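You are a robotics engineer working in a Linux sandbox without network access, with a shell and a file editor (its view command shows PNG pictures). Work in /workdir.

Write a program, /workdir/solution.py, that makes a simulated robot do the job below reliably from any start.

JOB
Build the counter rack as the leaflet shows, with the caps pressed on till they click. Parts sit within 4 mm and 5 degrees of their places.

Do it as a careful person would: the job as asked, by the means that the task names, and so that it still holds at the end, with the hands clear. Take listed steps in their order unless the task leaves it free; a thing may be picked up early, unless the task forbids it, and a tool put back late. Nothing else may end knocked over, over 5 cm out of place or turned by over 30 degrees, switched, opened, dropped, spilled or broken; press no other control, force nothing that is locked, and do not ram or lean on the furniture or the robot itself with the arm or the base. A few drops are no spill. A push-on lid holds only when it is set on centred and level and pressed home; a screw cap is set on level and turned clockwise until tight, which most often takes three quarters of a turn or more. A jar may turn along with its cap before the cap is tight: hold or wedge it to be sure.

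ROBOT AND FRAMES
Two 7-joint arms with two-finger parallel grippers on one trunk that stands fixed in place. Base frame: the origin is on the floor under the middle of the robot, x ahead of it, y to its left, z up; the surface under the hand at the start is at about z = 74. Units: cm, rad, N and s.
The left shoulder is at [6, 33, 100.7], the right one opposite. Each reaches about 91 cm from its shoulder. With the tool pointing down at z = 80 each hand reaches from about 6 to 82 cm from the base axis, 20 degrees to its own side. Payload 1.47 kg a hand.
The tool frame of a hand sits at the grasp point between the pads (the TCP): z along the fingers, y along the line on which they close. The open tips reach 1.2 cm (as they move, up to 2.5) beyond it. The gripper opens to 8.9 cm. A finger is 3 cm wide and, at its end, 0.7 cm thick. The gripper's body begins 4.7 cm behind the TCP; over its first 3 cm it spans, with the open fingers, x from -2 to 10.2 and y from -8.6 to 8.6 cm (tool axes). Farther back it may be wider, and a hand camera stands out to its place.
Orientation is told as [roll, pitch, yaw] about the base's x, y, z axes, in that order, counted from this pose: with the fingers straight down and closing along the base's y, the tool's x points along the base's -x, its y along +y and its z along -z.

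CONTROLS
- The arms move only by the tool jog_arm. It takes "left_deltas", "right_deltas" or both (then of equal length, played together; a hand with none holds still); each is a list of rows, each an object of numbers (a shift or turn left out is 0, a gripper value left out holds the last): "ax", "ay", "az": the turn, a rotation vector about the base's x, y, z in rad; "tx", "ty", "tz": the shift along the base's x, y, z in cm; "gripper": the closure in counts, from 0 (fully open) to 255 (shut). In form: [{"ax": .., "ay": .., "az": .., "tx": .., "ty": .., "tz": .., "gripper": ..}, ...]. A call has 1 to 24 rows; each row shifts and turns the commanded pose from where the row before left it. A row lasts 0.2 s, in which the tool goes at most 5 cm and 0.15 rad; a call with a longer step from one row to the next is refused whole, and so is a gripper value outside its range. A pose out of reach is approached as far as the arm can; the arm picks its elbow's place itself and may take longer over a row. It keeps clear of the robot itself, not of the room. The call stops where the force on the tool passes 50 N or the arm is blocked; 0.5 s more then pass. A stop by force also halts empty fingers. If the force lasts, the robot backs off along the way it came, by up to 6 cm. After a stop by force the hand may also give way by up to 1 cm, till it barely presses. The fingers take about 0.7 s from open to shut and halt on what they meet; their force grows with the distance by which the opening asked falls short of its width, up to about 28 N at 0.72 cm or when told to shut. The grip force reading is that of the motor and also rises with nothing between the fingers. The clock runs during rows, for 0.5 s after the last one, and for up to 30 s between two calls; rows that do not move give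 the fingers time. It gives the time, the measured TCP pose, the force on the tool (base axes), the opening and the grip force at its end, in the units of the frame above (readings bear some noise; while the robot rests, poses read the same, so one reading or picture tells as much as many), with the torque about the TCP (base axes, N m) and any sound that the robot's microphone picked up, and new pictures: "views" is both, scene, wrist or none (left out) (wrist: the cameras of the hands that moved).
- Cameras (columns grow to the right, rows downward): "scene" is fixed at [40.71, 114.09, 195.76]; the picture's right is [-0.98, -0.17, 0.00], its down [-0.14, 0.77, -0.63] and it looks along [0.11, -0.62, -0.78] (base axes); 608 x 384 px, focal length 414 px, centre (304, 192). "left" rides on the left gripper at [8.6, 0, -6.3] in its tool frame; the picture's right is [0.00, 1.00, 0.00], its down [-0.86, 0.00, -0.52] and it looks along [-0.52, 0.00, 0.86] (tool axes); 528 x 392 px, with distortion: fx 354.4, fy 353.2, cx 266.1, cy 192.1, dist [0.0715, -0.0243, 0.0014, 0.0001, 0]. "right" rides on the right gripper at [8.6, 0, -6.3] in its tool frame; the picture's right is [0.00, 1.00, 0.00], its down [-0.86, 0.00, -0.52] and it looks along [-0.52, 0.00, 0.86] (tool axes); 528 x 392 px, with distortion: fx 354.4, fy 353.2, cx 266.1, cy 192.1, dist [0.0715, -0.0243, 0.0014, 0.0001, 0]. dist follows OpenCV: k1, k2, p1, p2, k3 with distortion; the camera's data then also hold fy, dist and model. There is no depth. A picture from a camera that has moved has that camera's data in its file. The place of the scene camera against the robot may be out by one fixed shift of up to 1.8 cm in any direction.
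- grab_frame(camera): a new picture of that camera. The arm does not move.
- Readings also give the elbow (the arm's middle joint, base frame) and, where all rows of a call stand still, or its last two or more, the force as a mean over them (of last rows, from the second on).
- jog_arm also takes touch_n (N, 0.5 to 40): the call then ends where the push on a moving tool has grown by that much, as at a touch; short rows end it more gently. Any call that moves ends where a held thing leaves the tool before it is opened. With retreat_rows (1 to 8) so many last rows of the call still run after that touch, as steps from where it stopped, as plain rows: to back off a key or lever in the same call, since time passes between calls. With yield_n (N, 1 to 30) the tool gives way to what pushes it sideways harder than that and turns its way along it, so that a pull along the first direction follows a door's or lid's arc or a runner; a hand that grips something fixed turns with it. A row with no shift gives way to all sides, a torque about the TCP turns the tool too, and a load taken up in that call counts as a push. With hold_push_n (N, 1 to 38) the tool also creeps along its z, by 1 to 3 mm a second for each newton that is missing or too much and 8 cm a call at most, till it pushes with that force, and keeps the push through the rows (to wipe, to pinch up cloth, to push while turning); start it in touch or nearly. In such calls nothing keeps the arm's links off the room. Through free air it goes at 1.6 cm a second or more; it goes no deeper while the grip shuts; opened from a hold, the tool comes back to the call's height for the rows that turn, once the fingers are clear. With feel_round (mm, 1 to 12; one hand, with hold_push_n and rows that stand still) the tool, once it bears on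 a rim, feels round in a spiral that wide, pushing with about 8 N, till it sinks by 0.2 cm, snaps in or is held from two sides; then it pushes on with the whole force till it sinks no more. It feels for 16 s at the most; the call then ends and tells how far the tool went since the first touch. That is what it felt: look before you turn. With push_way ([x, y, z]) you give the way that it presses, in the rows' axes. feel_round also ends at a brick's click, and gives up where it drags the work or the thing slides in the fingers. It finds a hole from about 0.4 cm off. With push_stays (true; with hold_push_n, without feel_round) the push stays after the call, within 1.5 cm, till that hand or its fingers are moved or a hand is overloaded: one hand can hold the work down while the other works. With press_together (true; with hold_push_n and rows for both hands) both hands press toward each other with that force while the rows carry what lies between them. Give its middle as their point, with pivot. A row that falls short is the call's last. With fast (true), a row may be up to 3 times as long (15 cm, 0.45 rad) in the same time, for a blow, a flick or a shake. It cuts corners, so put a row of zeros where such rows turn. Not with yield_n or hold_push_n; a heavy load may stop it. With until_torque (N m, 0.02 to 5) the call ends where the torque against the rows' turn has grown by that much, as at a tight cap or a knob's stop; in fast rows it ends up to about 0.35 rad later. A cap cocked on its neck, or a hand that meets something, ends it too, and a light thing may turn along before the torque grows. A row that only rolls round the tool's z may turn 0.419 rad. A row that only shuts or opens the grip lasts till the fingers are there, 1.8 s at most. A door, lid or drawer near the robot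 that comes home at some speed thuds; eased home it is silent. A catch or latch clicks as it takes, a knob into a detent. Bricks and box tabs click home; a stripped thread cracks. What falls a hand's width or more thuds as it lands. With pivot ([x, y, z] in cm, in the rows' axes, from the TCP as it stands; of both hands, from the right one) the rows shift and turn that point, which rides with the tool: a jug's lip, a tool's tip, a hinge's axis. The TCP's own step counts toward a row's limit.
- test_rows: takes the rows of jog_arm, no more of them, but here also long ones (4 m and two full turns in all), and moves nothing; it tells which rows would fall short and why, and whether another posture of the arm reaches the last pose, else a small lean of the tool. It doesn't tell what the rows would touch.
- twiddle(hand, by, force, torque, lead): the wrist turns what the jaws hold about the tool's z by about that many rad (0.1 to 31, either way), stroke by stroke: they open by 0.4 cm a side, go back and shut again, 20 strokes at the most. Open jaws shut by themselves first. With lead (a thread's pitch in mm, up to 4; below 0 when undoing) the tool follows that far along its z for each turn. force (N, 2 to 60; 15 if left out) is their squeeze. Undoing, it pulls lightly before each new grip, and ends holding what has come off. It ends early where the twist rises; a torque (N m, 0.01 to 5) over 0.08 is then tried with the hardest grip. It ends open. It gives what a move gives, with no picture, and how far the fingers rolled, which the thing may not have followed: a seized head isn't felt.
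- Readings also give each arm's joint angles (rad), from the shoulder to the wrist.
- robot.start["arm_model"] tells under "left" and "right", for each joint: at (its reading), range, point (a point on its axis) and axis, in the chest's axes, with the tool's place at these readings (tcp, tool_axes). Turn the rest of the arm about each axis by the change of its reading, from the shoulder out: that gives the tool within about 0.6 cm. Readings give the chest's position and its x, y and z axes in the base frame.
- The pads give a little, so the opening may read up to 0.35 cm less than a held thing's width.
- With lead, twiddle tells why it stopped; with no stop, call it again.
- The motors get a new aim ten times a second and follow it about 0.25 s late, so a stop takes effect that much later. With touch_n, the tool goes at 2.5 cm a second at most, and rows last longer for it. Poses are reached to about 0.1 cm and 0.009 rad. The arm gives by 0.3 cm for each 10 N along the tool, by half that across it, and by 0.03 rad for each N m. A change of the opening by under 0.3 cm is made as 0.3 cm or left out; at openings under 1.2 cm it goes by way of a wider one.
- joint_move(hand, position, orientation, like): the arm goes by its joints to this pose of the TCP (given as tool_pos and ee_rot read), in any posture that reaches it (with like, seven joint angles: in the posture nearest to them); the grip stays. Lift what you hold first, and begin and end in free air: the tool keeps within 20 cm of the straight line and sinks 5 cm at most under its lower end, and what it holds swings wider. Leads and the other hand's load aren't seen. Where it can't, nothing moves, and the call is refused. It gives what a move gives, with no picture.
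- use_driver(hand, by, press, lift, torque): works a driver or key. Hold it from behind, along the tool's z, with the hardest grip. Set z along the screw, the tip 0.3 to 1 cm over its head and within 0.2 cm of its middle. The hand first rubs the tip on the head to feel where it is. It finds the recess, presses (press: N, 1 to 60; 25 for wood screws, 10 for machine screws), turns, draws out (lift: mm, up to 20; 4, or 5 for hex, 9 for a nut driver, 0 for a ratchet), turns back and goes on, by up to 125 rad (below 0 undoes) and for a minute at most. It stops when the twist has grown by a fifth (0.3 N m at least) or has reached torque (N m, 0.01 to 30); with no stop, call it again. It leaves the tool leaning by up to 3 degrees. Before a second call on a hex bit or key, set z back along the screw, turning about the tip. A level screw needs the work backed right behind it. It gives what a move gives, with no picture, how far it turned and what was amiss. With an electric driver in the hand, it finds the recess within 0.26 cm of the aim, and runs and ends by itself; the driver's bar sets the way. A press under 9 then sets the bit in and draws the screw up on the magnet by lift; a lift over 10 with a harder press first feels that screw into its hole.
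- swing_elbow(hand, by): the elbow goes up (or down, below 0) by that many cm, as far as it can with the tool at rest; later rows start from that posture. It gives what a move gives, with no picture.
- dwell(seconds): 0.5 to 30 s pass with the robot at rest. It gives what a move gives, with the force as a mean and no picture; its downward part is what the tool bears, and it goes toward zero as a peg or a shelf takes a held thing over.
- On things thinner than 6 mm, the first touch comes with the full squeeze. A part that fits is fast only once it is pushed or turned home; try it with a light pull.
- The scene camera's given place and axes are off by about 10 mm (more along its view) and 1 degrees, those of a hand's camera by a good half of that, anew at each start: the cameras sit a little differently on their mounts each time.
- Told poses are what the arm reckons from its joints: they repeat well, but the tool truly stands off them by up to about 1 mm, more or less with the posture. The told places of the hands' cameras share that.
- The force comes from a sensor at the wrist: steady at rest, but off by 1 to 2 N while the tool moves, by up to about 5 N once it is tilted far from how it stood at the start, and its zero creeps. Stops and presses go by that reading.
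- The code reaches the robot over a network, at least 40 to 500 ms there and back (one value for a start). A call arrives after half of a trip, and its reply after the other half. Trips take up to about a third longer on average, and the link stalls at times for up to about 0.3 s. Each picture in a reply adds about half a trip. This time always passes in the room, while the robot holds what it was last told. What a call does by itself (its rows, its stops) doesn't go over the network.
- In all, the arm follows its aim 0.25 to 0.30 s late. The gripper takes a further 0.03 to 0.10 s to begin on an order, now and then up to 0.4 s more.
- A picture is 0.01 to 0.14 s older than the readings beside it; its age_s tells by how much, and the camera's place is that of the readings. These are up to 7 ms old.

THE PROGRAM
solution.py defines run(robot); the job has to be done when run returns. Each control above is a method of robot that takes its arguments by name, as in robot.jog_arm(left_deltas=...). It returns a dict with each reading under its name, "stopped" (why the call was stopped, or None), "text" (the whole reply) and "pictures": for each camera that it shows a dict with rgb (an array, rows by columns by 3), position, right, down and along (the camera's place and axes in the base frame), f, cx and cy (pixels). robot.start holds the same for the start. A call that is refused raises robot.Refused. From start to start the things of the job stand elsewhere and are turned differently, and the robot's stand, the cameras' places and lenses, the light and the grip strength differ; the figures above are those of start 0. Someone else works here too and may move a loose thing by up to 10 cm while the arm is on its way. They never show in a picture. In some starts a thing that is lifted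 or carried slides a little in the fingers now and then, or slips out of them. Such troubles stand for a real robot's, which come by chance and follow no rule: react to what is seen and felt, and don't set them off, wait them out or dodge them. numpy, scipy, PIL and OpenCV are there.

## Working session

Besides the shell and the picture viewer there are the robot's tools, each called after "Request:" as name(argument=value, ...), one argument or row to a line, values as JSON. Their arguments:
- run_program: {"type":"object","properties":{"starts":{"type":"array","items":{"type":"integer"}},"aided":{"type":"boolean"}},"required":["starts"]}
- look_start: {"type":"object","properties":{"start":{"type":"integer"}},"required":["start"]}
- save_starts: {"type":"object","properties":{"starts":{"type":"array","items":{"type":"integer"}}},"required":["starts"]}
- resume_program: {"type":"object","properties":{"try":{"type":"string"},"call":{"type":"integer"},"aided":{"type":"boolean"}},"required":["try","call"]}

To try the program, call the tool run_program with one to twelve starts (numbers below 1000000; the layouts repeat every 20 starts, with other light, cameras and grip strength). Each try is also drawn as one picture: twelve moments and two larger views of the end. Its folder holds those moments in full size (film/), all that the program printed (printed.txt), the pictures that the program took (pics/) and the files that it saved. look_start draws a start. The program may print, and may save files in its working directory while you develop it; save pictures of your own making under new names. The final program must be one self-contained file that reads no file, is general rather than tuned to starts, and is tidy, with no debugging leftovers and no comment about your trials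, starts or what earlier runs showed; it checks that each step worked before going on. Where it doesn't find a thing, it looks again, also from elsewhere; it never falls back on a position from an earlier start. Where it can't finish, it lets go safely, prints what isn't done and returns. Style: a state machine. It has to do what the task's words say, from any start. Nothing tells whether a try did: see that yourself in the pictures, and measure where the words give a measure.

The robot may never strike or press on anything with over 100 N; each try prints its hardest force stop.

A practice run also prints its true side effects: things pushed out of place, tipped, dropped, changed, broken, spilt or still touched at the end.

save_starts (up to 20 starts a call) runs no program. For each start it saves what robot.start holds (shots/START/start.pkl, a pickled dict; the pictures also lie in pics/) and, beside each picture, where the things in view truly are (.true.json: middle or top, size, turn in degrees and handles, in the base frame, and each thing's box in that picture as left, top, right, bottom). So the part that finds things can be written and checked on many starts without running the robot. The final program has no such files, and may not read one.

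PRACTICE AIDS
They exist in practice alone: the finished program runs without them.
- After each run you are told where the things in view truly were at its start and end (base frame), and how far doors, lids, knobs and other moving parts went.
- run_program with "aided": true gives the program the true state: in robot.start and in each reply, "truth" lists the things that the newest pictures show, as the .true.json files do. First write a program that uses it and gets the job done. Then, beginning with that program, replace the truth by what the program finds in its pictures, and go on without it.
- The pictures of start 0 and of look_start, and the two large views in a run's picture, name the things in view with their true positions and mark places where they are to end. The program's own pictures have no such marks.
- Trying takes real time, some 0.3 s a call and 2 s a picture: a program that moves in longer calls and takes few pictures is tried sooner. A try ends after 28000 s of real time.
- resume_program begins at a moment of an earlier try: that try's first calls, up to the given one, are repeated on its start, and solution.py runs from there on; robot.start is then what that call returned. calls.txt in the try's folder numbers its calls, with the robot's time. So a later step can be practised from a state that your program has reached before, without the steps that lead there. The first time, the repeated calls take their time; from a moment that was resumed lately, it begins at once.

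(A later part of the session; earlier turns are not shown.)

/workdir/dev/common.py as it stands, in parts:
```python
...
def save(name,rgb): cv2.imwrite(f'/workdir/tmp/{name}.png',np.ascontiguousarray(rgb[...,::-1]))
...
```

```bash
cd /workdir && cat dev/src/72_skills.py dev/src/74_nudges.py
```

```text
# --------------------------------------------------------------------------------------
# Skills: taking up, handing over, putting in place
# --------------------------------------------------------------------------------------

SEATED = 0.4
PRESS_FORCES = (24.0, 30.0)


def widest_opening(space, tool, width):
    """The widest opening that the hand has room for on its way to the grasp."""
    tools = np.array([backed(tool, distance) for distance in np.linspace(0, HOVER, 7)])
    openings = width + np.array([3.6, 2.8, 2.0, 1.5, FINGER_ROOM, 0.7])
    gaps = np.array([space.hand_gaps(tools, hand_solid(width + 0.7, opening)).min() for opening in openings])
    return openings[np.argmax(gaps >= min(0.5, max(gaps[-2], min(gaps[-1], 0.1)) - 0.01))]


def open_hand(arm, room):
    """Lets go. An upright's pockets could catch on the fingers as they leave, so these open as wide as they can."""
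    if arm.load.shape is UPRIGHT:
        room = max(room, widest_opening(arm.cell.space(arm, [arm.load]), arm.aim, arm.opening) - arm.opening)
    arm.let_go(room)


def pinched_frame(arm, part):
    """Where the part is once the fingers have centred it; the opening tells whether they have turned it too."""
    tool = inverse(part.frame) @ arm.tool
    spins = np.arange(-45, 46, 3) * DEG if part.shape in (UPRIGHT, CAP) and abs(tool[2, 1]) < 0.1 else np.zeros(1)
    turned_tools = pose(rotation=turn(np.outer(spins, Z))) @ tool
    widths = np.abs(turned_tools[:, :3, 1]) @ np.diff(part.shape.hull[0])[:, 0]
    return arm.tool @ inverse(turned_tools[np.argmin(np.abs(widths - arm.opening) + 0.3 * np.abs(spins))])


def grasp(arm, part, tool, width):
    """Moves in from the hover and shuts the fingers on the part. A deck that is met early may lie on something small."""
    opening, aim = arm.opening, part.frame @ tool
    if arm.advance(backed(aim, 0.6 * HOVER)):
        arm.advance(aim)
    short = (arm.tool - aim)[:3, 3]
    if norm(short) > (2.2 if part.shape is DECK else 0.45):
        raise Setback(f"the {arm.name} hand touched something on its way to the {part.shape.name}")
    arm.set_opening(0.0)
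    narrowest = min(width, np.diff(part.shape.hull[0]).min() if part.shape is not CAP else CAP_WIDTH)
    if not max(0.4 * narrowest, narrowest - 0.45) < arm.opening < width + 0.5:
        arm.set_opening(opening)
        raise Setback(f"the {arm.name} hand did not get hold of the {part.shape.name}")
    if norm(short) > 0.45:
        part.frame = shifted(part.frame, short)
    arm.hold(part, pinched_frame(arm, part))


def take_up(pick):
    _, arm, part, tool, width, joints = pick
    aim = part.frame @ tool
    go_to_start(arm, postures_along(arm, joints, [aim, raised(aim, LIFT)]))
    arm.set_opening(widest_opening(arm.cell.space(arm), aim, width))
    centre = part.centre
    sight_loose(arm, part)
    if norm((part.frame @ tool - aim)[:3, 3]) > 1.0:
        if norm(part.centre - centre) < 0.4:
            raise Setback(f"the {part.shape.name} lies another way round than it seemed")
        raise Lost(part, "has been shifted")
    grasp(arm, part, tool, width)
    arm.way_back = [raised(arm.aim, LIFT)]
    arm.withdraw()


def hand_over(giver, tool, width, postures):
    taker, part = giver.other, giver.load
    go_to_start(giver, [postures[0]])
    aim = part.frame @ tool
    sight_work(giver, apply(part.frame, part.shape.corners[:8]))
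    if is_astray(aim, part.frame @ tool):
        raise Setback(f"the {part.shape.name} has slid in the fingers")
    taker.set_opening(width + 2.0)
    taker.travel(postures[1])
    grasp(taker, part, tool, width)
    taker.way_back = []
    giver.way_back = [backed(giver.aim, HOVER)]
    open_hand(giver, 2.0)
    giver.withdraw()


class Placing:
    """Puts an arm's load into a place in the rack, while the other hand watches."""

    def __init__(self, arm, place, plan):
        self.arm, self.place, self.drop, self.part = arm, place, plan.drop, arm.load
        arm.hold(self.part, self.part.frame @ inverse(plan.symmetry))
        self.planned = [self.carrying(step.frame) for step in self.way]
        seated = self.carrying(self.end)
        self.postures = postures_along(arm, plan.joints, [*self.planned[1:], seated, *way_out(place, seated)])

    @property
    def way(self):
        return self.place.way_in(self.place.goal())

    @property
    def end(self):
        """The frame in which the load is to be let go."""
        return raised(self.place.goal(), self.drop)

    @property
    def height(self):
        return self.part.frame[2, 3] - self.end[2, 3]

    @property
    def points(self):
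        return apply(self.part.frame, self.place.key_points())

    def carrying(self, frame):
        """The tool pose that brings the load to a frame."""
        return frame @ inverse(self.arm.grip)

    def run(self, wary):
        self.bring_in(wary)
        if not self.seat():
            raise Setback(f"the {self.place.name} does not go in")
        self.release()
        self.check()
        self.arm.withdraw()

    def look(self):
        if not sight_work(self.arm, self.points, [bearer.part for bearer in self.place.bearers], self.postures):
            raise Setback(f"the {self.arm.other.name} hand has no view of the {self.place.name}")
        self.arm.hold(self.part, self.place.confined(self.part.frame))

    def line_up(self, number):
        """Brings the load to this step of its way by sight; a large correction is looked at again."""
        for _ in range(3):
            self.look()
            aim = self.way[number].frame
            if is_astray(self.planned[number], self.carrying(aim)):
                raise Setback(f"the {self.part.shape.name} has slid in the fingers")
            off = self.place.misfit(self.part.frame, aim)
            if self.arm.jog(self.carrying(aim)) and off < 0.8:
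                return
        raise Setback(f"the {self.place.name} does not line up")

    def bring_in(self, wary):
        go_to_start(self.arm, self.postures)
        for number, step in enumerate(self.way):
            if number and not self.arm.advance(self.carrying(self.way[number].frame)):
                raise Setback(f"the {self.place.name} touched something on its way in")
            if step.look or wary and not number:
                self.line_up(number)

    def seat(self):
        """Lowers the load; if it catches on the way, lifts it and lines it up anew. Tells whether it is in."""
        arm = self.arm
        for _ in range(3):
            arm.way_back.append(arm.aim)
            arm.jog(self.carrying(raised(self.end, 0.0 if self.drop else -0.3)), step=0.3)
            if self.settle():
                return True
            arm.jog(arm.way_back.pop(), touch=15.0)
            self.line_up(-1)
        return False

    def settle(self):
        """Tells whether the lowered load is in. A long part can swivel unfelt, so it is looked at."""
        self.look()
        return self.place.misfit(self.part.frame, self.end) < SEATED + 0.05

    def release(self):
        arm = self.arm
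        arm.way_back = way_out(self.place, arm.aim)[::-1]
        open_hand(arm, FINGER_ROOM)
        self.place.fill(self.part)
        arm.jog(arm.way_back.pop(), touch=15.0)

    def check(self):
        """Makes sure that the part has stayed in its seat; before it is given up, it is looked at from another side."""
        views = [self.arm.look()]
        for view in itertools.islice(watch(self.arm, self.part, self.points, self.postures), 2):
            views.append(view)
            if sight_seated(self.arm.cell, self.place, views) < SEATED:
                self.place.fill(self.part)
                return
        self.place.vacate()
        raise Lost(self.part, f"does not sit right as the {self.place.name}")


class Plugging(Placing):
    """A part that catches on the rim of its seat is felt into it."""

    loose_height = SEATED

    def settle(self):
        if self.height > self.loose_height:
            self.arm.press_down(12.0, feel_round=4)
        return self.height < self.loose_height


class Capping(Plugging):
    """A cap is only set on, as it would slide in the fingers before it clicks."""

    loose_height = CAP_DEPTH / 2

    def seat(self):
        """A cap that will not go on at all is taken to be upside down."""
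        seated = super().seat()
        if not seated:
            self.arm.hold(self.part, self.part.frame @ CAP_FLIP)
        return seated


class SettingDown(Placing):
    """Sets the load down on a free spot of the table."""

    def look(self):
        sight_work(self.arm, self.points, (), self.postures)

    def settle(self):
        return self.height < 2 * SEATED

    def check(self):
        if not self.part.level:
            raise Lost(self.part, "has been set down aslant")
        sight_loose(self.arm, self.part)


def unload(arm, spot, plan):
    """Lowers a load that cannot be made out in the fingers until it touches, and lets it go."""
    placing = SettingDown(arm, spot, plan)
    high = postures_along(arm, plan.joints, [raised(placing.planned[0], 5.0), raised(placing.planned[0], 10.0)])
    go_to_start(arm, [high[-1], *placing.postures])
    arm.advance(placing.carrying(raised(placing.end, -3.0)))
    placing.release()
    arm.withdraw()


def put_in(arm, place, plan, wary=False):
    way = SettingDown if isinstance(place, Spot) else {UPRIGHT: Plugging, CAP: Capping}.get(place.shape, Placing)
    way(arm, place, plan).run(wary)


def press_home(place, press):
    """Presses on a cap with the shut finger tips until it clicks."""
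    _, arm, offset, joints = press
    cap = place.part
    go_to_start(arm, postures_along(arm, joints, [shifted(offset, cap.frame[:3, 3])]))
    arm.set_opening(0.0)
    if sight_rack(arm.cell, [arm.look()], [cap]):
        raise Lost(cap, "is no longer on its upright")
    bearing = shifted(offset, cap.frame[:3, 3])
    if not arm.advance(raised(bearing, 1.2)) or arm.advance(raised(bearing, -0.8)):
        raise Lost(cap, "was not felt where it was seen")
    for force in PRESS_FORCES:
        arm.press_down(force)
        if arm.cell.click_heard:
            place.clicked, arm.cell.click_heard = True, False
            return arm.withdraw()
    raise Setback(f"the {place.name} has not clicked")
# --------------------------------------------------------------------------------------
# Nudging a part that cannot be taken up as it lies
# --------------------------------------------------------------------------------------

Nudge = namedtuple("Nudge", "cost skill arm part path joints")
DRAG_FORCE, RIB_WIDTH, RIB_OPENING = 7.0, 0.4, 3.0


def best_nudge(cell, skill, part, paths, width, costs):
    """The cheapest arm and path of the hand; each path begins with the hover and the touch."""
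    nudges = []
    for arm in cell.arms:
        reach = judge(arm, cell.space(arm, [part], postures=()), paths, np.full(len(paths), width), 1)
        best = np.argmin(reach.costs + costs)
        nudges.append(Nudge(reach.costs[best] + costs[best], skill, arm, part, paths[best], reach.joints[best]))
    return min(nudges, key=lambda nudge: nudge.cost)


def holds(part):
    """Points on the part's upper side, each with the way to the end that would trail behind it, if any."""
    shape = part.shape
    length = np.diff(shape.bounds).max() * part.frame[:3, shape.long_axis]
    for share in (0.0, -0.38, 0.38) if shape in (UPRIGHT, BEAM) else (0.0,):
        line = part.centre + share * length + np.outer(np.arange(13, -3, -0.1), Z)
        inside = shape.contains(apply(inverse(part.frame), line))
        if inside.any():
            yield line[inside.argmax()], -2.3 * share * length * (1, 1, 0)


def dragged(frame, point, tail, shifts):
    """For each shift of the point, the frames that a thing passes through as its tail trails behind."""
    tails, frames = np.tile(tail, (len(shifts), 1)), []
    for share in np.linspace(0.1, 1, 10):
        tails = norm(tail) * unit(tails - 0.1 * shifts)
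        rotations = turn(np.outer(np.arctan2(cross(tail, tails)[:, 2], tails @ tail), Z))
        frames.append(pose(point + share * shifts - rotations @ point, rotations) @ frame)
    return np.array(frames)


def awkwardness(cell, part, frames, rack):
    """How hard the part would be to get at in each of the frames: hemmed in, or far off for any grasp from above."""
    tools = grasps_of(part.shape).tools
    at, shoulders = part.frame @ tools, np.array([arm.kinematics.shoulder for arm in cell.arms])
    tools = tools[(at[:, 2, 2] < -0.45) & (np.abs(at[:, 2, 1]) < 0.8)]
    wrists = backed(tools, -cell.arms[0].kinematics.wrist_in_tool[2])[:, :3, 3]
    far = np.array([cdist(apply(frame, wrists), shoulders).min(initial=100.0) for frame in frames])
    room = body_gaps(frames, solid(pose(), part.shape.hull), cell.space(cell.arms[0], [part], rack, postures=()).things)
    return 0.6 * np.maximum(far - 52.0, 0.0) - room


def plan_drags(cell, part, rack, unrest):
    """Ways to drag the part along under the finger tips, up to the first one after which it can be taken up.

    A cap is borne on behind its middle, or it would tip over.
    """
    shifts = np.concatenate([distance * heading(np.arange(0, 360, 15) * DEG) for distance in (4.0, 8.0, 13.0, 19.0)])
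    body, things = solid(pose(), part.shape.hull), cell.space(cell.arms[0], [part], postures=()).things
    least_gap, options = min(body_gaps(part.frame[None], body, things)[0], 0.0) - 0.5, []
    for point, tail in holds(part):
        ways = dragged(part.frame, point, tail, shifts)
        centres = ways[-1, :, :3] @ np.r_[part.shape.middle, 1.0]
        free = np.all([body_gaps(frames, body, things) > least_gap for frames in ways], 0)
        free &= (centres[:, 0] > 42) & (np.abs(centres[:, 1]) < 58)
        costs = awkwardness(cell, part, ways[-1], rack) + 0.1 * norm(shifts) + 0.5 * unrest * cell.random.random(len(shifts))
        points = point - 0.7 * (part.shape is CAP) * unit(shifts)
        options += [(costs[k], points[k], shifts[k], ways[-1, k]) for k in np.nonzero(free)[0]]
    tips, lean_costs = finger_tip_poses()
    for cost, point, shift, frame in sorted(options, key=lambda option: option[0])[:60]:
        tools = shifted(tips, point + 0.3 * Z)
        on_the_part = body_gaps(raised(tools, 1.0), hand_solid(0.0), solid(*part.blocker)) < 0.1
        paths = np.stack([backed(raised(tools, 1.0), 5.0), tools, shifted(tools, shift), shifted(tools, shift + 4 * Z)], 1)
        nudge = best_nudge(cell, drag, part, paths, 0.0, np.where(on_the_part, np.inf, cost + 0.5 * lean_costs))
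        if np.isfinite(nudge.cost) and np.isfinite(best_pick(cell, Part(part.shape, frame), None, [part]).cost):
            yield nudge
            return
        yield nudge._replace(cost=nudge.cost + SET_DOWN_COST)


def plan_tippings(cell, part):
    """Ways to raise a deck that lies upside down by one rib, so far that it falls back the right way up."""
    things, bottom = cell.space(cell.arms[0], [part], postures=()).things, apply(part.frame, DECK.corners)[:, 2].min()
    for side, yaw in itertools.product((-1, 1), np.array([0, -45, 45, -90, 90]) * DEG):
        outward, frames = side * part.frame[:3, 1], []
        for share in np.linspace(0, 1, 11):
            tipped = shifted(turned(part.frame, share * 100 * DEG * cross(outward, Z), part.centre), 7.0 * share * outward)
            frames.append(DECK.resting(turned(tipped, share ** 2 * yaw * Z, part.centre), bottom))
        fallen = turned(part.frame @ DECK_FLIP, yaw * Z, part.centre)
        if body_gaps(np.array([*frames[2:], fallen]), solid(pose(), DECK.hull), things).min() > 0.0:
            ribs = pinches(DECK, [(0, side * 5.45, RIB / 2)], Y, RIB_WIDTH, (0.18, -0.1, -0.35), angles=range(135, 226, 15))
            arcs = np.array(frames) @ ribs.tools[:, None]
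            paths = np.concatenate([backed(arcs[:, :1], HOVER), arcs, shifted(arcs[:, -1:], -10.0 * turn(yaw * Z) @ outward)], 1)
            yield best_nudge(cell, tip_over, part, paths, RIB_OPENING, 4 * ribs.costs + abs(yaw))


def plan_nudge(cell, part, rack, unrest):
    """The best nudge, or None."""
    tippings = plan_tippings(cell, part) if part.shape is DECK and part.frame[2, 2] < -0.9 else ()
    for nudges in (tippings, plan_drags(cell, part, rack, unrest)):
        if possible := [nudge for nudge in nudges if np.isfinite(nudge.cost)]:
            return min(possible, key=lambda nudge: nudge.cost)
    return None


def drag(arm, part, path):
    """Bears on the part with the shut finger tips and draws it along."""
    _, touch, end, over = path
    arm.set_opening(0.0)
    if not arm.advance(raised(touch, 1.0)) or arm.advance(raised(touch, -1.3)):
        raise Lost(part, "was not felt where it was seen")
    arm.press_down(DRAG_FORCE, difference(touch, end)[0])
    arm.way_back = [raised(arm.aim, over[2, 3] - end[2, 3])]


def tip_over(arm, part, path):
    """Raises the deck by its rib until it leans on the hand, and draws the hand away."""
    in_part = inverse(part.frame) @ path
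    arm.set_opening(RIB_OPENING)
    sight_loose(arm, part)
    _, touch, *arc, away = part.frame @ in_part
    grasp(arm, part, inverse(part.frame) @ touch, RIB_WIDTH)
    arm.way_back = []
    all(arm.jog(tool, touch=12.0) for tool in arc)
    arm.way_back = [shifted(arm.aim, difference(arc[-1], away)[0])]
    arm.let_go(RIB_OPENING)


def carry_out(nudge):
    _, skill, arm, part, path, joints = nudge
    go_to_start(arm, postures_along(arm, joints, path[1:]))
    skill(arm, part, path)
    arm.withdraw()
```

Request:
run_program(
  starts=[124,125,126,127,128,129,130,131,132,133],
  aided=false,
)

```text
start 124: the program ran to its end; ended at 1492 s after 729 calls; force stops 0; side effects: none; picture: runs/031_start124/film.png
truly, at the start (base frame, cm): rack upright middle [84.7, 40.2, 84.7], turned 102.0 degrees; rack beam middle [58.1, -30.4, 75.1], turned -1.0 degrees; rack upright middle [36.7, 13.2, 84.7], turned -73.0 degrees; rack beam middle [63.6, -36.3, 75.1], turned -1.0 degrees; rack upright middle [52.2, 40.9, 84.7], turned -82.0 degrees; rack beam middle [63.3, -40.2, 75.1], turned 2.0 degrees; rack upright middle [44.5, 25.8, 84.7], turned -139.0 degrees; rack beam middle [59.7, -44.5, 75.1], turned -1.0 degrees; rack deck middle [74.5, 16.0, 75.4], turned 2.0 degrees; rack deck middle [51.9, -56.3, 75.4], turned 178.0 degrees; upright cap middle [46.2, 7.5, 74.9], turned 121.0 degrees; upright cap middle [84.8, -16.9, 74.9], turned 170.0 degrees; upright cap middle [52.4, 1.1, 74.9], turned -80.0 degrees; upright cap middle [50.5, -12.0, 74.9], turned -171.0 degrees
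truly, at the end (base frame, cm): rack upright middle [59.4, -22.8, 85.9], turned 90.0 degrees; rack beam middle [72.6, -10.0, 91.8], turned 90.0 degrees; rack upright middle [72.5, 2.8, 85.9], turned -90.0 degrees; rack beam middle [59.5, -10.0, 91.8], turned 90.0 degrees; rack upright middle [59.5, 2.8, 85.9], turned -90.0 degrees; rack beam middle [59.5, -10.0, 81.3], turned -90.0 degrees; rack upright middle [72.6, -22.7, 86.0], turned 90.0 degrees; rack beam middle [72.6, -10.0, 81.3], turned 90.0 degrees; rack deck middle [66.0, -9.9, 93.5], turned -90.0 degrees; rack deck middle [66.1, -10.0, 83.0], turned -90.0 degrees; upright cap middle [72.5, 3.4, 96.4], turned -90.0 degrees; upright cap middle [72.6, -23.4, 96.3], turned 0.0 degrees; upright cap middle [59.4, -23.4, 96.3], turned -180.0 degrees; upright cap middle [59.5, 3.4, 96.3], turned 179.0 degrees
The far left upright is in.
The far right upright is in.
The near left upright is in.
The near right upright is in.
The lower far beam is in.
INSERT: the beam has slid in the fingers
The lower near beam is in.
The lower deck is in.
The upper far beam is in.
The upper near beam is in.
The upper deck is in.
The cap of the far left upright is in.
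The cap of the far left upright has clicked.
The cap of the far right upright is in.
The cap of the far right upright has clicked.
The cap of the near left upright is in.
The cap of the near left upright has clicked.
The cap of the near right upright is in.
The cap of the near right upright has clicked.
The rack is built.

start 125: the program ran to its end; ended at 1356 s after 859 calls; force stops 0; side effects: none; picture: runs/031_start125/film.png
truly, at the start (base frame, cm): rack upright middle [45.5, 48.8, 84.7], turned 130.0 degrees; rack beam middle [64.5, -20.2, 75.1], turned 1.0 degrees; rack upright middle [88.9, 31.3, 84.7], turned -83.0 degrees; rack beam middle [64.3, -24.9, 75.1], turned -7.0 degrees; rack upright middle [92.5, 47.5, 84.7], turned 81.0 degrees; rack beam middle [57.0, -30.3, 75.1], turned 1.0 degrees; rack upright middle [59.6, 63.1, 75.7], turned 90.0 degrees; rack beam middle [54.9, -36.0, 75.1], turned -175.0 degrees; rack deck middle [68.2, 26.5, 75.4], turned -1.0 degrees; rack deck middle [63.8, -52.3, 75.4], turned 123.0 degrees; upright cap middle [46.1, -16.6, 74.9], turned -40.0 degrees; upright cap middle [50.7, 33.7, 74.9], turned -39.0 degrees; upright cap middle [53.5, 23.7, 74.9], turned -173.0 degrees; upright cap middle [42.6, 2.3, 74.9], turned -87.0 degrees; upright holder middle [64.2, 47.2, 75.5], turned -79.0 degrees
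truly, at the end (base frame, cm): rack upright middle [72.5, 12.8, 85.9], turned -90.0 degrees; rack beam middle [59.5, 0.0, 91.8], turned -90.0 degrees; rack upright middle [59.5, 12.8, 85.9], turned -90.0 degrees; rack beam middle [72.5, 0.0, 91.8], turned 90.0 degrees; rack upright middle [72.5, -12.7, 85.9], turned 90.0 degrees; rack beam middle [59.5, 0.0, 81.3], turned -90.0 degrees; rack upright middle [59.5, -12.8, 85.9], turned 90.0 degrees; rack beam middle [72.5, 0.0, 81.3], turned -90.0 degrees; rack deck middle [66.0, -0.1, 93.5], turned 90.0 degrees; rack deck middle [66.1, -0.1, 83.0], turned 90.0 degrees; upright cap middle [59.5, -13.5, 96.3], turned -90.0 degrees; upright cap middle [72.5, 13.4, 96.3], turned 179.0 degrees; upright cap middle [72.6, -13.4, 96.3], turned 180.0 degrees
The far left upright is in.
The far right upright is in.
The near left upright is in.
PICK: the upright has been shifted
The near right upright is in.
The lower far beam is in.
The lower near beam is in.
The lower deck is in.
The upper far beam is in.
The upper near beam is in.
The upper deck is in.
The cap of the far left upright is in.
The cap of the far left upright has clicked.
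The cap of the far right upright is in.
The cap of the far right upright has clicked.
The cap of the near left upright is in.
The cap of the near left upright has clicked.
The cap of the near right upright is in.
The cap of the near right upright has clicked.
The rack is built.

start 126: the program ran to its end; ended at 1398 s after 879 calls; force stops 0; side effects: none; picture: runs/031_start126/film.png
truly, at the start (base frame, cm): rack upright middle [91.3, 19.7, 84.7], turned -24.0 degrees; rack beam middle [67.9, -16.5, 75.1], turned 3.0 degrees; rack upright middle [84.6, 44.6, 84.7], turned 25.0 degrees; rack beam middle [65.0, -20.1, 75.1], turned 0.0 degrees; rack upright middle [85.6, 37.6, 84.7], turned 28.0 degrees; rack beam middle [63.9, -23.5, 75.1], turned 0.0 degrees; rack upright middle [45.1, 33.9, 84.7], turned 51.0 degrees; rack beam middle [59.2, -30.5, 75.1], turned -178.0 degrees; rack deck middle [64.1, 31.6, 75.4], turned -6.0 degrees; rack deck middle [48.7, -47.0, 75.4], turned -74.0 degrees; upright cap middle [47.0, 15.4, 74.9], turned 148.0 degrees; upright cap middle [47.6, 26.9, 74.9], turned -137.0 degrees; upright cap middle [40.1, 20.5, 74.9], turned -177.0 degrees; upright cap middle [48.4, 4.6, 74.9], turned -86.0 degrees
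truly, at the end (base frame, cm): rack upright middle [59.5, -7.8, 85.9], turned 90.0 degrees; rack beam middle [59.5, 4.9, 81.3], turned -90.0 degrees; rack upright middle [72.5, -7.8, 85.9], turned 90.0 degrees; rack beam middle [59.5, 5.0, 91.8], turned 90.0 degrees; rack upright middle [59.5, 17.7, 85.9], turned -90.0 degrees; rack beam middle [72.6, 5.0, 91.8], turned 90.0 degrees; rack upright middle [72.5, 17.7, 85.9], turned -90.0 degrees; rack beam middle [72.6, 4.9, 81.3], turned -90.0 degrees; rack deck middle [66.1, 5.0, 93.5], turned 90.0 degrees; rack deck middle [66.1, 5.0, 83.0], turned 90.0 degrees; upright cap middle [72.5, 18.4, 96.3], turned 90.0 degrees; upright cap middle [59.5, 18.4, 96.3], turned -90.0 degrees; upright cap middle [72.6, -8.4, 96.3], turned 89.0 degrees; upright cap middle [59.5, -8.5, 96.3], turned -90.0 degrees
The far left upright is in.
The far right upright is in.
The near left upright is in.
The near right upright is in.
The lower far beam is in.
The lower near beam is in.
INSERT: the upright is no longer where it was
INSERT: the deck has slid in the fingers
The lower deck is in.
The upper far beam is in.
The upper near beam is in.
The upper deck is in.
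The cap of the far left upright is in.
The cap of the far left upright has clicked.
The cap of the far right upright is in.
The cap of the far right upright has clicked.
The cap of the near left upright is in.
The cap of the near left upright has clicked.
The cap of the near right upright is in.
The cap of the near right upright has clicked.
The rack is built.

start 127: the program ran to its end; ended at 1238 s after 687 calls; force stops 0; side effects: none; picture: runs/031_start127/film.png
truly, at the start (base frame, cm): rack upright middle [71.9, 44.2, 84.7], turned 122.0 degrees; rack beam middle [64.6, -29.4, 75.1], turned 4.0 degrees; rack upright middle [52.1, 39.9, 84.7], turned 90.0 degrees; rack beam middle [68.0, -34.9, 75.1], turned -8.0 degrees; rack upright middle [57.0, 27.4, 84.7], turned 96.0 degrees; rack beam middle [63.5, -40.9, 75.1], turned 1.0 degrees; rack upright middle [92.5, 29.2, 84.7], turned 138.0 degrees; rack beam middle [64.3, -44.7, 75.1], turned 1.0 degrees; rack deck middle [60.9, 15.8, 75.4], turned -4.0 degrees; rack deck middle [61.4, -60.5, 75.4], turned -118.0 degrees; upright cap middle [85.2, -3.7, 74.9], turned 122.0 degrees; upright cap middle [52.9, -5.8, 74.9], turned 24.0 degrees; upright cap middle [35.8, -17.1, 74.9], turned 37.0 degrees; upright cap middle [50.5, -22.1, 74.9], turned 157.0 degrees
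truly, at the end (base frame, cm): rack upright middle [59.5, 2.8, 85.9], turned -90.0 degrees; rack beam middle [59.5, -10.0, 91.8], turned 90.0 degrees; rack upright middle [72.6, -22.7, 85.9], turned 90.0 degrees; rack upright middle [72.5, 2.8, 85.9], turned -90.0 degrees; rack beam middle [72.6, -10.0, 91.8], turned 90.0 degrees; rack upright middle [59.5, -22.8, 85.9], turned 90.0 degrees; rack beam middle [59.5, -10.0, 81.3], turned -90.0 degrees; rack deck middle [66.1, -10.0, 93.5], turned -90.0 degrees; rack deck middle [66.1, -10.0, 83.0], turned -90.0 degrees; upright cap middle [72.6, -23.4, 96.3], turned -180.0 degrees; upright cap middle [59.4, -23.5, 96.3], turned -90.0 degrees; upright cap middle [72.5, 3.4, 96.3], turned -179.0 degrees; upright holder middle [65.5, 33.0, 75.5], turned -90.0 degrees
The far left upright is in.
The far right upright is in.
The near left upright is in.
The near right upright is in.
The lower far beam is in.
The lower near beam is in.
The lower deck is in.
The upper far beam is in.
The upper near beam is in.
The upper deck is in.
The cap of the far left upright is in.
The cap of the far left upright has clicked.
The cap of the far right upright is in.
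The cap of the far right upright has clicked.
The cap of the near left upright is in.
The cap of the near left upright has clicked.
The cap of the near right upright is in.
The cap of the near right upright has clicked.
The rack is built.

start 128: the program ran to its end; ended at 1528 s after 835 calls; force stops 0; side effects: none; picture: runs/031_start128/film.png
truly, at the start (base frame, cm): rack upright middle [72.5, 46.5, 84.7], turned 129.0 degrees; rack beam middle [62.6, -26.2, 75.1], turned 0.0 degrees; rack upright middle [61.9, 41.6, 85.5], turned 73.0 degrees; rack beam middle [59.1, -30.4, 75.1], turned 0.0 degrees; rack upright middle [81.8, 13.7, 84.7], turned 151.0 degrees; rack beam middle [50.3, -44.4, 75.1], turned -178.0 degrees; rack upright middle [75.4, 36.7, 84.7], turned 162.0 degrees; rack beam middle [60.4, -39.0, 75.1], turned -1.0 degrees; rack deck middle [59.5, 23.9, 75.4], turned 2.0 degrees; rack deck middle [68.4, -60.1, 75.4], turned 21.0 degrees; upright cap middle [39.4, -10.8, 74.9], turned -74.0 degrees; upright cap middle [86.1, -0.9, 74.9], turned 63.0 degrees; upright cap middle [48.3, -15.4, 74.9], turned -37.0 degrees; upright cap middle [39.6, -20.5, 74.9], turned -104.0 degrees; upright holder middle [54.4, 41.5, 75.5], turned -110.0 degrees; rack plinth middle [66.0, -5.0, 75.9], turned -90.0 degrees
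truly, at the end (base frame, cm): rack upright middle [59.4, -17.8, 85.9], turned 91.0 degrees; rack beam middle [59.5, -4.9, 91.8], turned -90.0 degrees; rack upright middle [72.5, 7.8, 85.9], turned -90.0 degrees; rack beam middle [72.6, -5.0, 91.8], turned 90.0 degrees; rack upright middle [59.5, 7.8, 85.9], turned -90.0 degrees; rack beam middle [59.5, -5.0, 81.3], turned 90.0 degrees; rack upright middle [72.6, -17.7, 86.0], turned 90.0 degrees; rack deck middle [66.0, -4.8, 93.5], turned -90.0 degrees; rack deck middle [66.0, -5.0, 83.0], turned 89.0 degrees; upright cap middle [59.5, 8.5, 96.3], turned 1.0 degrees; upright cap middle [72.5, 8.4, 96.3], turned 91.0 degrees; upright cap middle [72.6, -18.4, 96.3], turned -90.0 degrees; upright cap middle [59.4, -18.4, 96.3], turned -90.0 degrees; upright holder middle [54.4, 41.5, 75.5], turned -110.0 degrees
The far left upright is in.
The far right upright is in.
The near left upright is in.
The near right upright is in.
The lower far beam is in.
The lower near beam is in.
The lower deck is in.
The upper far beam is in.
The upper near beam is in.
PICK: the deck slipped out of the fingers
The upper deck is in.
The cap of the far left upright is in.
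The cap of the far left upright has clicked.
The cap of the far right upright is in.
The cap of the far right upright has clicked.
INSERT: the cap has slid in the fingers
SET_DOWN: the cap has slid in the fingers
The cap of the near left upright is in.
The cap of the near left upright has clicked.
The cap of the near right upright is in.
The cap of the near right upright has clicked.
The rack is built.

start 129: the program ran to its end; ended at 1233 s after 684 calls; force stops 0; side effects: none; picture: runs/031_start129/film.png
truly, at the start (base frame, cm): rack upright middle [90.6, 49.9, 84.7], turned 93.0 degrees; rack beam middle [61.7, -9.7, 75.1], turned -1.0 degrees; rack upright middle [42.3, 58.9, 84.7], turned 124.0 degrees; rack beam middle [63.1, -14.9, 75.1], turned -1.0 degrees; rack upright middle [61.5, 64.5, 84.7], turned -10.0 degrees; rack beam middle [64.0, -19.5, 75.1], turned 0.0 degrees; rack upright middle [58.9, 35.5, 84.7], turned 106.0 degrees; rack beam middle [62.0, -23.5, 75.1], turned -2.0 degrees; rack deck middle [79.8, 38.4, 75.4], turned 6.0 degrees; rack deck middle [61.7, -40.2, 75.4], turned 52.0 degrees; upright cap middle [52.6, 13.3, 74.9], turned 173.0 degrees; upright cap middle [52.5, 1.4, 74.9], turned -122.0 degrees; upright cap middle [44.8, 25.3, 74.9], turned 52.0 degrees; upright cap middle [43.0, -13.4, 74.9], turned 122.0 degrees; rack plinth middle [66.0, 10.0, 75.9], turned -90.0 degrees
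truly, at the end (base frame, cm): rack upright middle [59.5, -2.7, 85.9], turned 90.0 degrees; rack beam middle [72.5, 10.0, 91.8], turned -90.0 degrees; rack upright middle [59.5, 22.8, 85.9], turned -90.0 degrees; rack beam middle [72.5, 10.0, 81.3], turned -90.0 degrees; rack upright middle [72.5, 22.8, 85.9], turned -90.0 degrees; rack beam middle [59.5, 10.0, 81.3], turned 90.0 degrees; rack upright middle [72.5, -2.8, 85.9], turned 90.0 degrees; rack beam middle [59.5, 10.0, 91.8], turned 90.0 degrees; rack deck middle [66.0, 10.0, 93.5], turned 90.0 degrees; rack deck middle [66.1, 10.0, 83.0], turned 90.0 degrees; upright cap middle [59.5, 23.5, 96.3], turned -90.0 degrees; upright cap middle [59.5, -3.4, 96.3], turned -89.0 degrees; upright cap middle [72.5, 23.4, 96.3], turned 0.0 degrees; upright cap middle [72.5, -3.4, 96.3], turned -180.0 degrees
The far left upright is in.
The far right upright is in.
The near left upright is in.
The near right upright is in.
The lower far beam is in.
The lower near beam is in.
The lower deck is in.
The upper far beam is in.
The upper near beam is in.
The upper deck is in.
The cap of the far left upright is in.
The cap of the far left upright has clicked.
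The cap of the far right upright is in.
The cap of the far right upright has clicked.
The cap of the near left upright is in.
The cap of the near left upright has clicked.
The cap of the near right upright is in.
The cap of the near right upright has clicked.
The rack is built.

start 130: the program ran to its end; ended at 1223 s after 722 calls; force stops 0; side effects: none; picture: runs/031_start130/film.png
truly, at the start (base frame, cm): rack upright middle [59.1, 51.9, 84.7], turned -71.0 degrees; rack beam middle [61.4, -20.3, 75.1], turned 8.0 degrees; rack upright middle [69.8, 50.8, 84.7], turned 131.0 degrees; rack beam middle [64.0, -25.0, 75.1], turned 0.0 degrees; rack upright middle [85.2, 36.8, 84.7], turned -41.0 degrees; rack beam middle [52.1, -29.3, 75.1], turned -175.0 degrees; rack upright middle [65.1, 27.5, 84.7], turned -89.0 degrees; rack beam middle [59.4, -35.4, 75.1], turned 6.0 degrees; rack deck middle [89.6, 23.7, 75.4], turned -12.0 degrees; rack deck middle [60.8, -50.4, 75.4], turned -157.0 degrees; upright cap middle [40.5, -7.5, 74.9], turned 138.0 degrees; upright cap middle [57.4, 26.9, 74.9], turned -5.0 degrees; upright cap middle [48.6, 0.4, 74.9], turned 28.0 degrees; upright cap middle [41.2, 10.8, 74.9], turned -26.0 degrees; rack plinth middle [66.0, 0.0, 75.9], turned -90.0 degrees
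truly, at the end (base frame, cm): rack upright middle [59.5, -12.8, 85.9], turned 90.0 degrees; rack beam middle [59.5, 0.0, 91.8], turned 90.0 degrees; rack upright middle [72.5, -12.7, 85.9], turned 90.0 degrees; rack beam middle [72.6, 0.0, 91.8], turned 90.0 degrees; rack upright middle [59.5, 12.8, 85.9], turned -90.0 degrees; rack beam middle [59.5, 0.0, 81.3], turned 90.0 degrees; rack upright middle [72.5, 12.8, 85.9], turned -90.0 degrees; rack beam middle [72.6, 0.0, 81.3], turned 90.0 degrees; rack deck middle [66.1, -0.1, 93.5], turned -90.0 degrees; rack deck middle [66.1, 0.0, 83.0], turned -90.0 degrees; upright cap middle [72.5, 13.5, 96.3], turned -91.0 degrees; upright cap middle [59.4, -13.4, 96.3], turned 0.0 degrees; upright cap middle [72.6, -13.3, 96.4], turned 0.0 degrees; upright cap middle [59.5, 13.4, 96.3], turned 0.0 degrees; upright holder middle [65.5, 43.0, 75.5], turned -90.0 degrees
The far left upright is in.
INSERT: the upright slipped out of the fingers
The far right upright is in.
The near left upright is in.
The near right upright is in.
The lower far beam is in.
The lower near beam is in.
The lower deck is in.
The upper far beam is in.
The upper near beam is in.
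The upper deck is in.
The cap of the far left upright is in.
The cap of the far left upright has clicked.
The cap of the far right upright is in.
The cap of the far right upright has clicked.
The cap of the near left upright is in.
The cap of the near left upright has clicked.
The cap of the near right upright is in.
The cap of the near right upright has clicked.
The rack is built.

start 131: the program ran to its end; ended at 1273 s after 787 calls; force stops 0; side effects: none; picture: runs/031_start131/film.png
truly, at the start (base frame, cm): rack upright middle [42.7, 31.0, 84.7], turned 26.0 degrees; rack beam middle [65.0, -16.6, 75.1], turned 0.0 degrees; rack upright middle [48.7, 19.0, 84.7], turned 84.0 degrees; rack beam middle [63.9, -21.0, 75.1], turned 4.0 degrees; rack upright middle [91.2, 40.1, 84.7], turned 36.0 degrees; rack beam middle [41.1, -2.3, 75.1], turned 59.0 degrees; rack upright middle [38.5, 22.0, 84.7], turned -131.0 degrees; rack beam middle [60.8, -31.9, 75.1], turned -3.0 degrees; rack deck middle [75.4, 33.2, 75.4], turned -1.0 degrees; rack deck middle [63.6, -43.8, 75.4], turned 9.0 degrees; upright cap middle [58.4, 40.9, 74.9], turned 71.0 degrees; upright cap middle [48.9, 32.0, 74.9], turned -98.0 degrees; upright cap middle [41.0, -24.8, 74.9], turned -167.0 degrees; upright cap middle [44.9, 12.3, 74.9], turned 154.0 degrees
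truly, at the end (base frame, cm): rack upright middle [59.5, 17.7, 85.9], turned -90.0 degrees; rack beam middle [59.5, 4.9, 91.8], turned 90.0 degrees; rack upright middle [72.5, 17.7, 85.9], turned -90.0 degrees; rack beam middle [72.6, 5.0, 91.8], turned 90.0 degrees; rack upright middle [59.5, -7.8, 85.9], turned 90.0 degrees; rack beam middle [72.5, 5.0, 81.3], turned 90.0 degrees; rack upright middle [72.5, -7.8, 85.9], turned 90.0 degrees; rack beam middle [59.5, 4.9, 81.3], turned -90.0 degrees; rack deck middle [66.1, 5.0, 93.5], turned 90.0 degrees; rack deck middle [66.0, 4.9, 83.0], turned -90.0 degrees; upright cap middle [59.5, -8.5, 96.3], turned 0.0 degrees; upright cap middle [59.5, 18.4, 96.4], turned -90.0 degrees; upright cap middle [72.6, -8.4, 96.3], turned -91.0 degrees; upright cap middle [72.5, 18.4, 96.3], turned 91.0 degrees; upright holder middle [65.5, 48.0, 75.5], turned -90.0 degrees
The far left upright is in.
The far right upright is in.
The near left upright is in.
The near right upright is in.
PICK: the beam is no longer where it was
The lower far beam is in.
The lower near beam is in.
The lower deck is in.
The upper far beam is in.
The upper near beam is in.
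The upper deck is in.
The cap of the far left upright is in.
The cap of the far left upright has clicked.
The cap of the far right upright is in.
The cap of the far right upright has clicked.
The cap of the near left upright is in.
The cap of the near left upright has clicked.
The cap of the near right upright is in.
The cap of the near right upright has clicked.
The rack is built.

start 132: the program ran to its end; ended at 1395 s after 749 calls; force stops 0; side effects: none; picture: runs/031_start132/film.png
truly, at the start (base frame, cm): rack upright middle [54.0, 57.9, 84.7], turned -50.0 degrees; rack beam middle [70.0, -11.0, 75.1], turned -4.0 degrees; rack upright middle [88.4, 24.9, 84.7], turned 136.0 degrees; rack beam middle [69.0, -15.0, 75.1], turned 0.0 degrees; rack upright middle [46.9, 34.2, 84.7], turned -107.0 degrees; rack beam middle [67.8, -18.8, 75.1], turned -3.0 degrees; rack upright middle [74.7, 62.2, 84.7], turned 92.0 degrees; rack beam middle [71.0, -24.4, 75.1], turned 2.0 degrees; rack deck middle [70.7, 36.8, 75.4], turned 1.0 degrees; rack deck middle [65.6, -43.5, 75.4], turned 153.0 degrees; upright cap middle [55.9, 24.0, 74.9], turned -134.0 degrees; upright cap middle [45.3, 13.6, 74.9], turned 39.0 degrees; upright cap middle [50.1, 3.4, 74.9], turned -83.0 degrees; upright cap middle [54.1, 11.7, 74.9], turned 58.0 degrees; rack plinth middle [71.0, 10.0, 75.9], turned -90.0 degrees
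truly, at the end (base frame, cm): rack upright middle [64.5, 22.7, 85.9], turned -90.0 degrees; rack beam middle [64.5, 10.0, 91.8], turned 90.0 degrees; rack upright middle [64.5, -2.8, 85.9], turned 90.0 degrees; rack beam middle [77.5, 10.0, 91.8], turned 90.0 degrees; rack upright middle [77.5, 22.7, 85.9], turned -90.0 degrees; rack beam middle [64.5, 10.0, 81.3], turned 90.0 degrees; rack upright middle [77.5, -2.8, 85.9], turned 90.0 degrees; rack beam middle [77.5, 10.0, 81.3], turned -90.0 degrees; rack deck middle [71.1, 9.9, 93.5], turned 90.0 degrees; rack deck middle [71.0, 10.0, 83.0], turned -90.0 degrees; upright cap middle [77.5, -3.5, 96.3], turned -178.0 degrees; upright cap middle [64.5, 23.4, 96.3], turned 91.0 degrees; upright cap middle [64.5, -3.5, 96.3], turned -90.0 degrees; upright cap middle [77.5, 23.3, 96.4], turned 1.0 degrees
The far left upright is in.
The far right upright is in.
The near left upright is in.
The near right upright is in.
The lower far beam is in.
The lower near beam is in.
The lower deck is in.
The upper far beam is in.
The upper near beam is in.
PICK: the left hand did not get hold of the deck
PICK: the deck is no longer where it was
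The upper deck is in.
The cap of the far left upright is in.
The cap of the far left upright has clicked.
The cap of the far right upright is in.
The cap of the far right upright has clicked.
The cap of the near left upright is in.
The cap of the near left upright has clicked.
The cap of the near right upright is in.
The cap of the near right upright has clicked.
The rack is built.

start 133: the program ran to its end; ended at 1485 s after 871 calls; force stops 0; side effects: none; picture: runs/031_start133/film.png
truly, at the start (base frame, cm): rack upright middle [50.2, 40.7, 84.7], turned -125.0 degrees; rack beam middle [42.0, -32.1, 75.1], turned -80.0 degrees; rack upright middle [86.6, 26.8, 84.7], turned 178.0 degrees; rack beam middle [64.0, -35.0, 75.1], turned 0.0 degrees; rack upright middle [32.3, 2.1, 84.7], turned -145.0 degrees; rack beam middle [63.8, -39.6, 75.1], turned -5.0 degrees; rack upright middle [68.5, 44.7, 84.7], turned 19.0 degrees; rack beam middle [62.7, -45.8, 75.1], turned -6.0 degrees; rack deck middle [69.0, 19.2, 75.4], turned 9.0 degrees; rack deck middle [51.0, -59.0, 75.4], turned 176.0 degrees; upright cap middle [62.3, -30.8, 74.9], turned 96.0 degrees; upright cap middle [48.6, 10.3, 74.9], turned 143.0 degrees; upright cap middle [39.4, 11.5, 74.9], turned -81.0 degrees; upright cap middle [42.3, 0.9, 74.9], turned 88.0 degrees; rack plinth middle [66.0, -10.0, 75.9], turned -90.0 degrees
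truly, at the end (base frame, cm): rack upright middle [59.5, 2.7, 85.9], turned -90.0 degrees; rack upright middle [59.5, -22.8, 85.9], turned 90.0 degrees; rack beam middle [59.5, -10.0, 91.8], turned 90.0 degrees; rack upright middle [72.5, 2.8, 85.9], turned -90.0 degrees; rack upright middle [72.5, -22.8, 85.9], turned 90.0 degrees; rack beam middle [59.5, -10.0, 81.3], turned 90.0 degrees; rack deck middle [66.1, -10.0, 83.0], turned 90.0 degrees; rack deck middle [66.1, -10.0, 93.5], turned -90.0 degrees; upright cap middle [59.5, -23.5, 96.3], turned 90.0 degrees; upright cap middle [59.5, 3.4, 96.3], turned -179.0 degrees; upright cap middle [72.5, 3.4, 96.3], turned 90.0 degrees; upright cap middle [72.6, -23.4, 96.3], turned 0.0 degrees; upright holder middle [65.5, 33.0, 75.5], turned -90.0 degrees
The far left upright is in.
The far right upright is in.
The near left upright is in.
The near right upright is in.
The lower far beam is in.
INSERT: the beam slipped out of the fingers
The lower near beam is in.
The lower deck is in.
The upper far beam is in.
The upper near beam is in.
The upper deck is in.
The cap of the far left upright is in.
The cap of the far left upright has clicked.
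The cap of the far right upright is in.
The cap of the far right upright has clicked.
PICK: the cap slipped out of the fingers
The cap of the near left upright is in.
The cap of the near left upright has clicked.
INSERT: the upright is no longer where it was
The cap of the near right upright is in.
The cap of the near right upright has clicked.
The rack is built.
```

View /workdir/runs/031_start133/film.png

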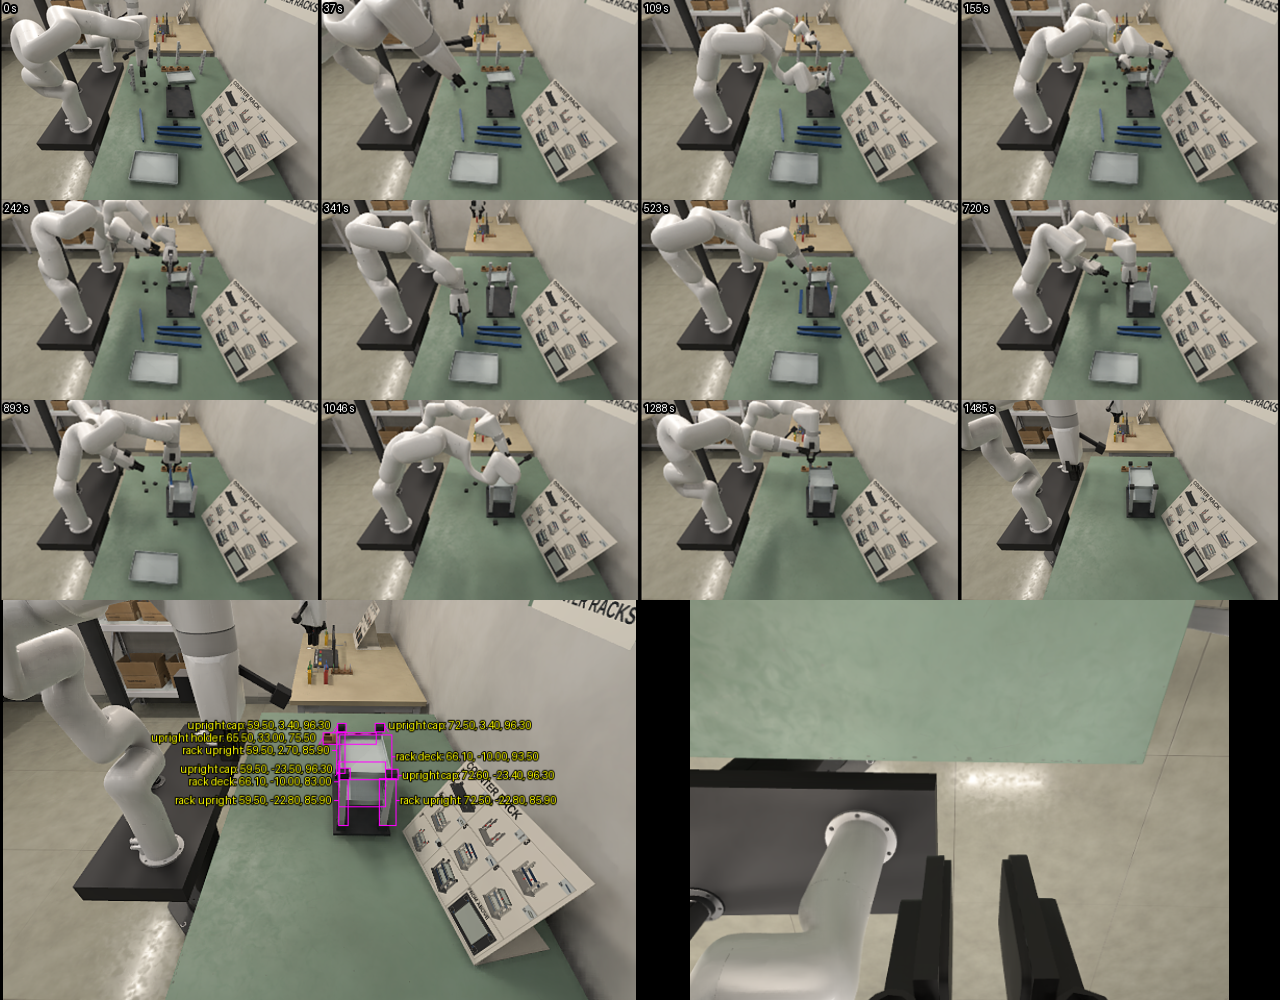

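```bash
cd /workdir && cp solution.py tmp/solution_031.py && cp -r dev/src tmp/src_031 && for s in 125 127 128 133; do ls runs/031_start$s/ | head; ls runs/031_start$s/pics | tail -8; ls runs/031_start$s/film; done; for s in 124 125 126 127 128 129 130 131 132 133; do echo $s $(grep -a -c -i click runs/031_start$s/calls.txt) $(grep -a -c -i thud runs/031_start$s/calls.txt); done; tail -5 runs/031_start133/calls.txt | cut -c1-300
```

```text
calls.txt
film
film.png
pics
printed.txt
solution.py
910_left.json
910_left.png
913_right.json
913_right.png
915_left.json
915_left.png
917_right.json
917_right.png
00_0s.png
01_36s.png
02_109s.png
03_154s.png
04_217s.png
05_334s.png
06_462s.png
07_710s.png
08_830s.png
09_973s.png
10_1198s.png
11_1356s.png
calls.txt
film
film.png
pics
printed.txt
solution.py
718_left.json
718_left.png
721_right.json
721_right.png
738_left.json
738_left.png
740_right.json
740_right.png
00_0s.png
01_39s.png
02_95s.png
03_138s.png
04_194s.png
05_294s.png
06_454s.png
07_624s.png
08_811s.png
09_949s.png
10_1112s.png
11_1238s.png
calls.txt
film
film.png
pics
printed.txt
solution.py
886_left.json
886_left.png
889_right.json
889_right.png
891_left.json
891_left.png
893_right.json
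893_right.png
00_0s.png
01_39s.png
02_114s.png
03_162s.png
04_229s.png
05_369s.png
06_510s.png
07_777s.png
08_909s.png
09_1061s.png
10_1308s.png
11_1528s.png
calls.txt
film
film.png
pics
printed.txt
solution.py
923_left.json
923_left.png
926_right.json
926_right.png
928_left.json
928_left.png
930_right.json
930_right.png
00_0s.png
01_37s.png
02_109s.png
03_155s.png
04_242s.png
05_341s.png
06_523s.png
07_720s.png
08_893s.png
09_1046s.png
10_1288s.png
11_1485s.png
124 0 0
125 0 0
126 0 0
127 0 0
128 0 0
129 0 0
130 0 0
131 0 0
132 0 0
133 0 0
867 1474.8 s grab_frame
868 1478.5 s joint_move
869 1478.7 s grab_frame
870 1482.4 s joint_move
871 1485.2 s joint_move
```

```bash
cd /workdir && python3 - <<'E'
import glob,os
from PIL import Image, ImageDraw
rows=[]
W,H=396,294
im=Image.new('RGB',(4*W,4*H))
for r,s in enumerate((125,127,128,133)):
    fs=sorted(glob.glob(f'runs/031_start{s}/pics/*.png'),key=lambda f:int(os.path.basename(f).split('_')[0]))[-4:]
    for c,f in enumerate(fs):
        p=Image.open(f).convert('RGB').resize((W,H),Image.LANCZOS)
        ImageDraw.Draw(p).text((4,4),f"{s} {os.path.basename(f)}",fill=(255,255,0))
        im.paste(p,(c*W,r*H))
im.save('tmp/a.png')
E
```

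```text
(no output)
```

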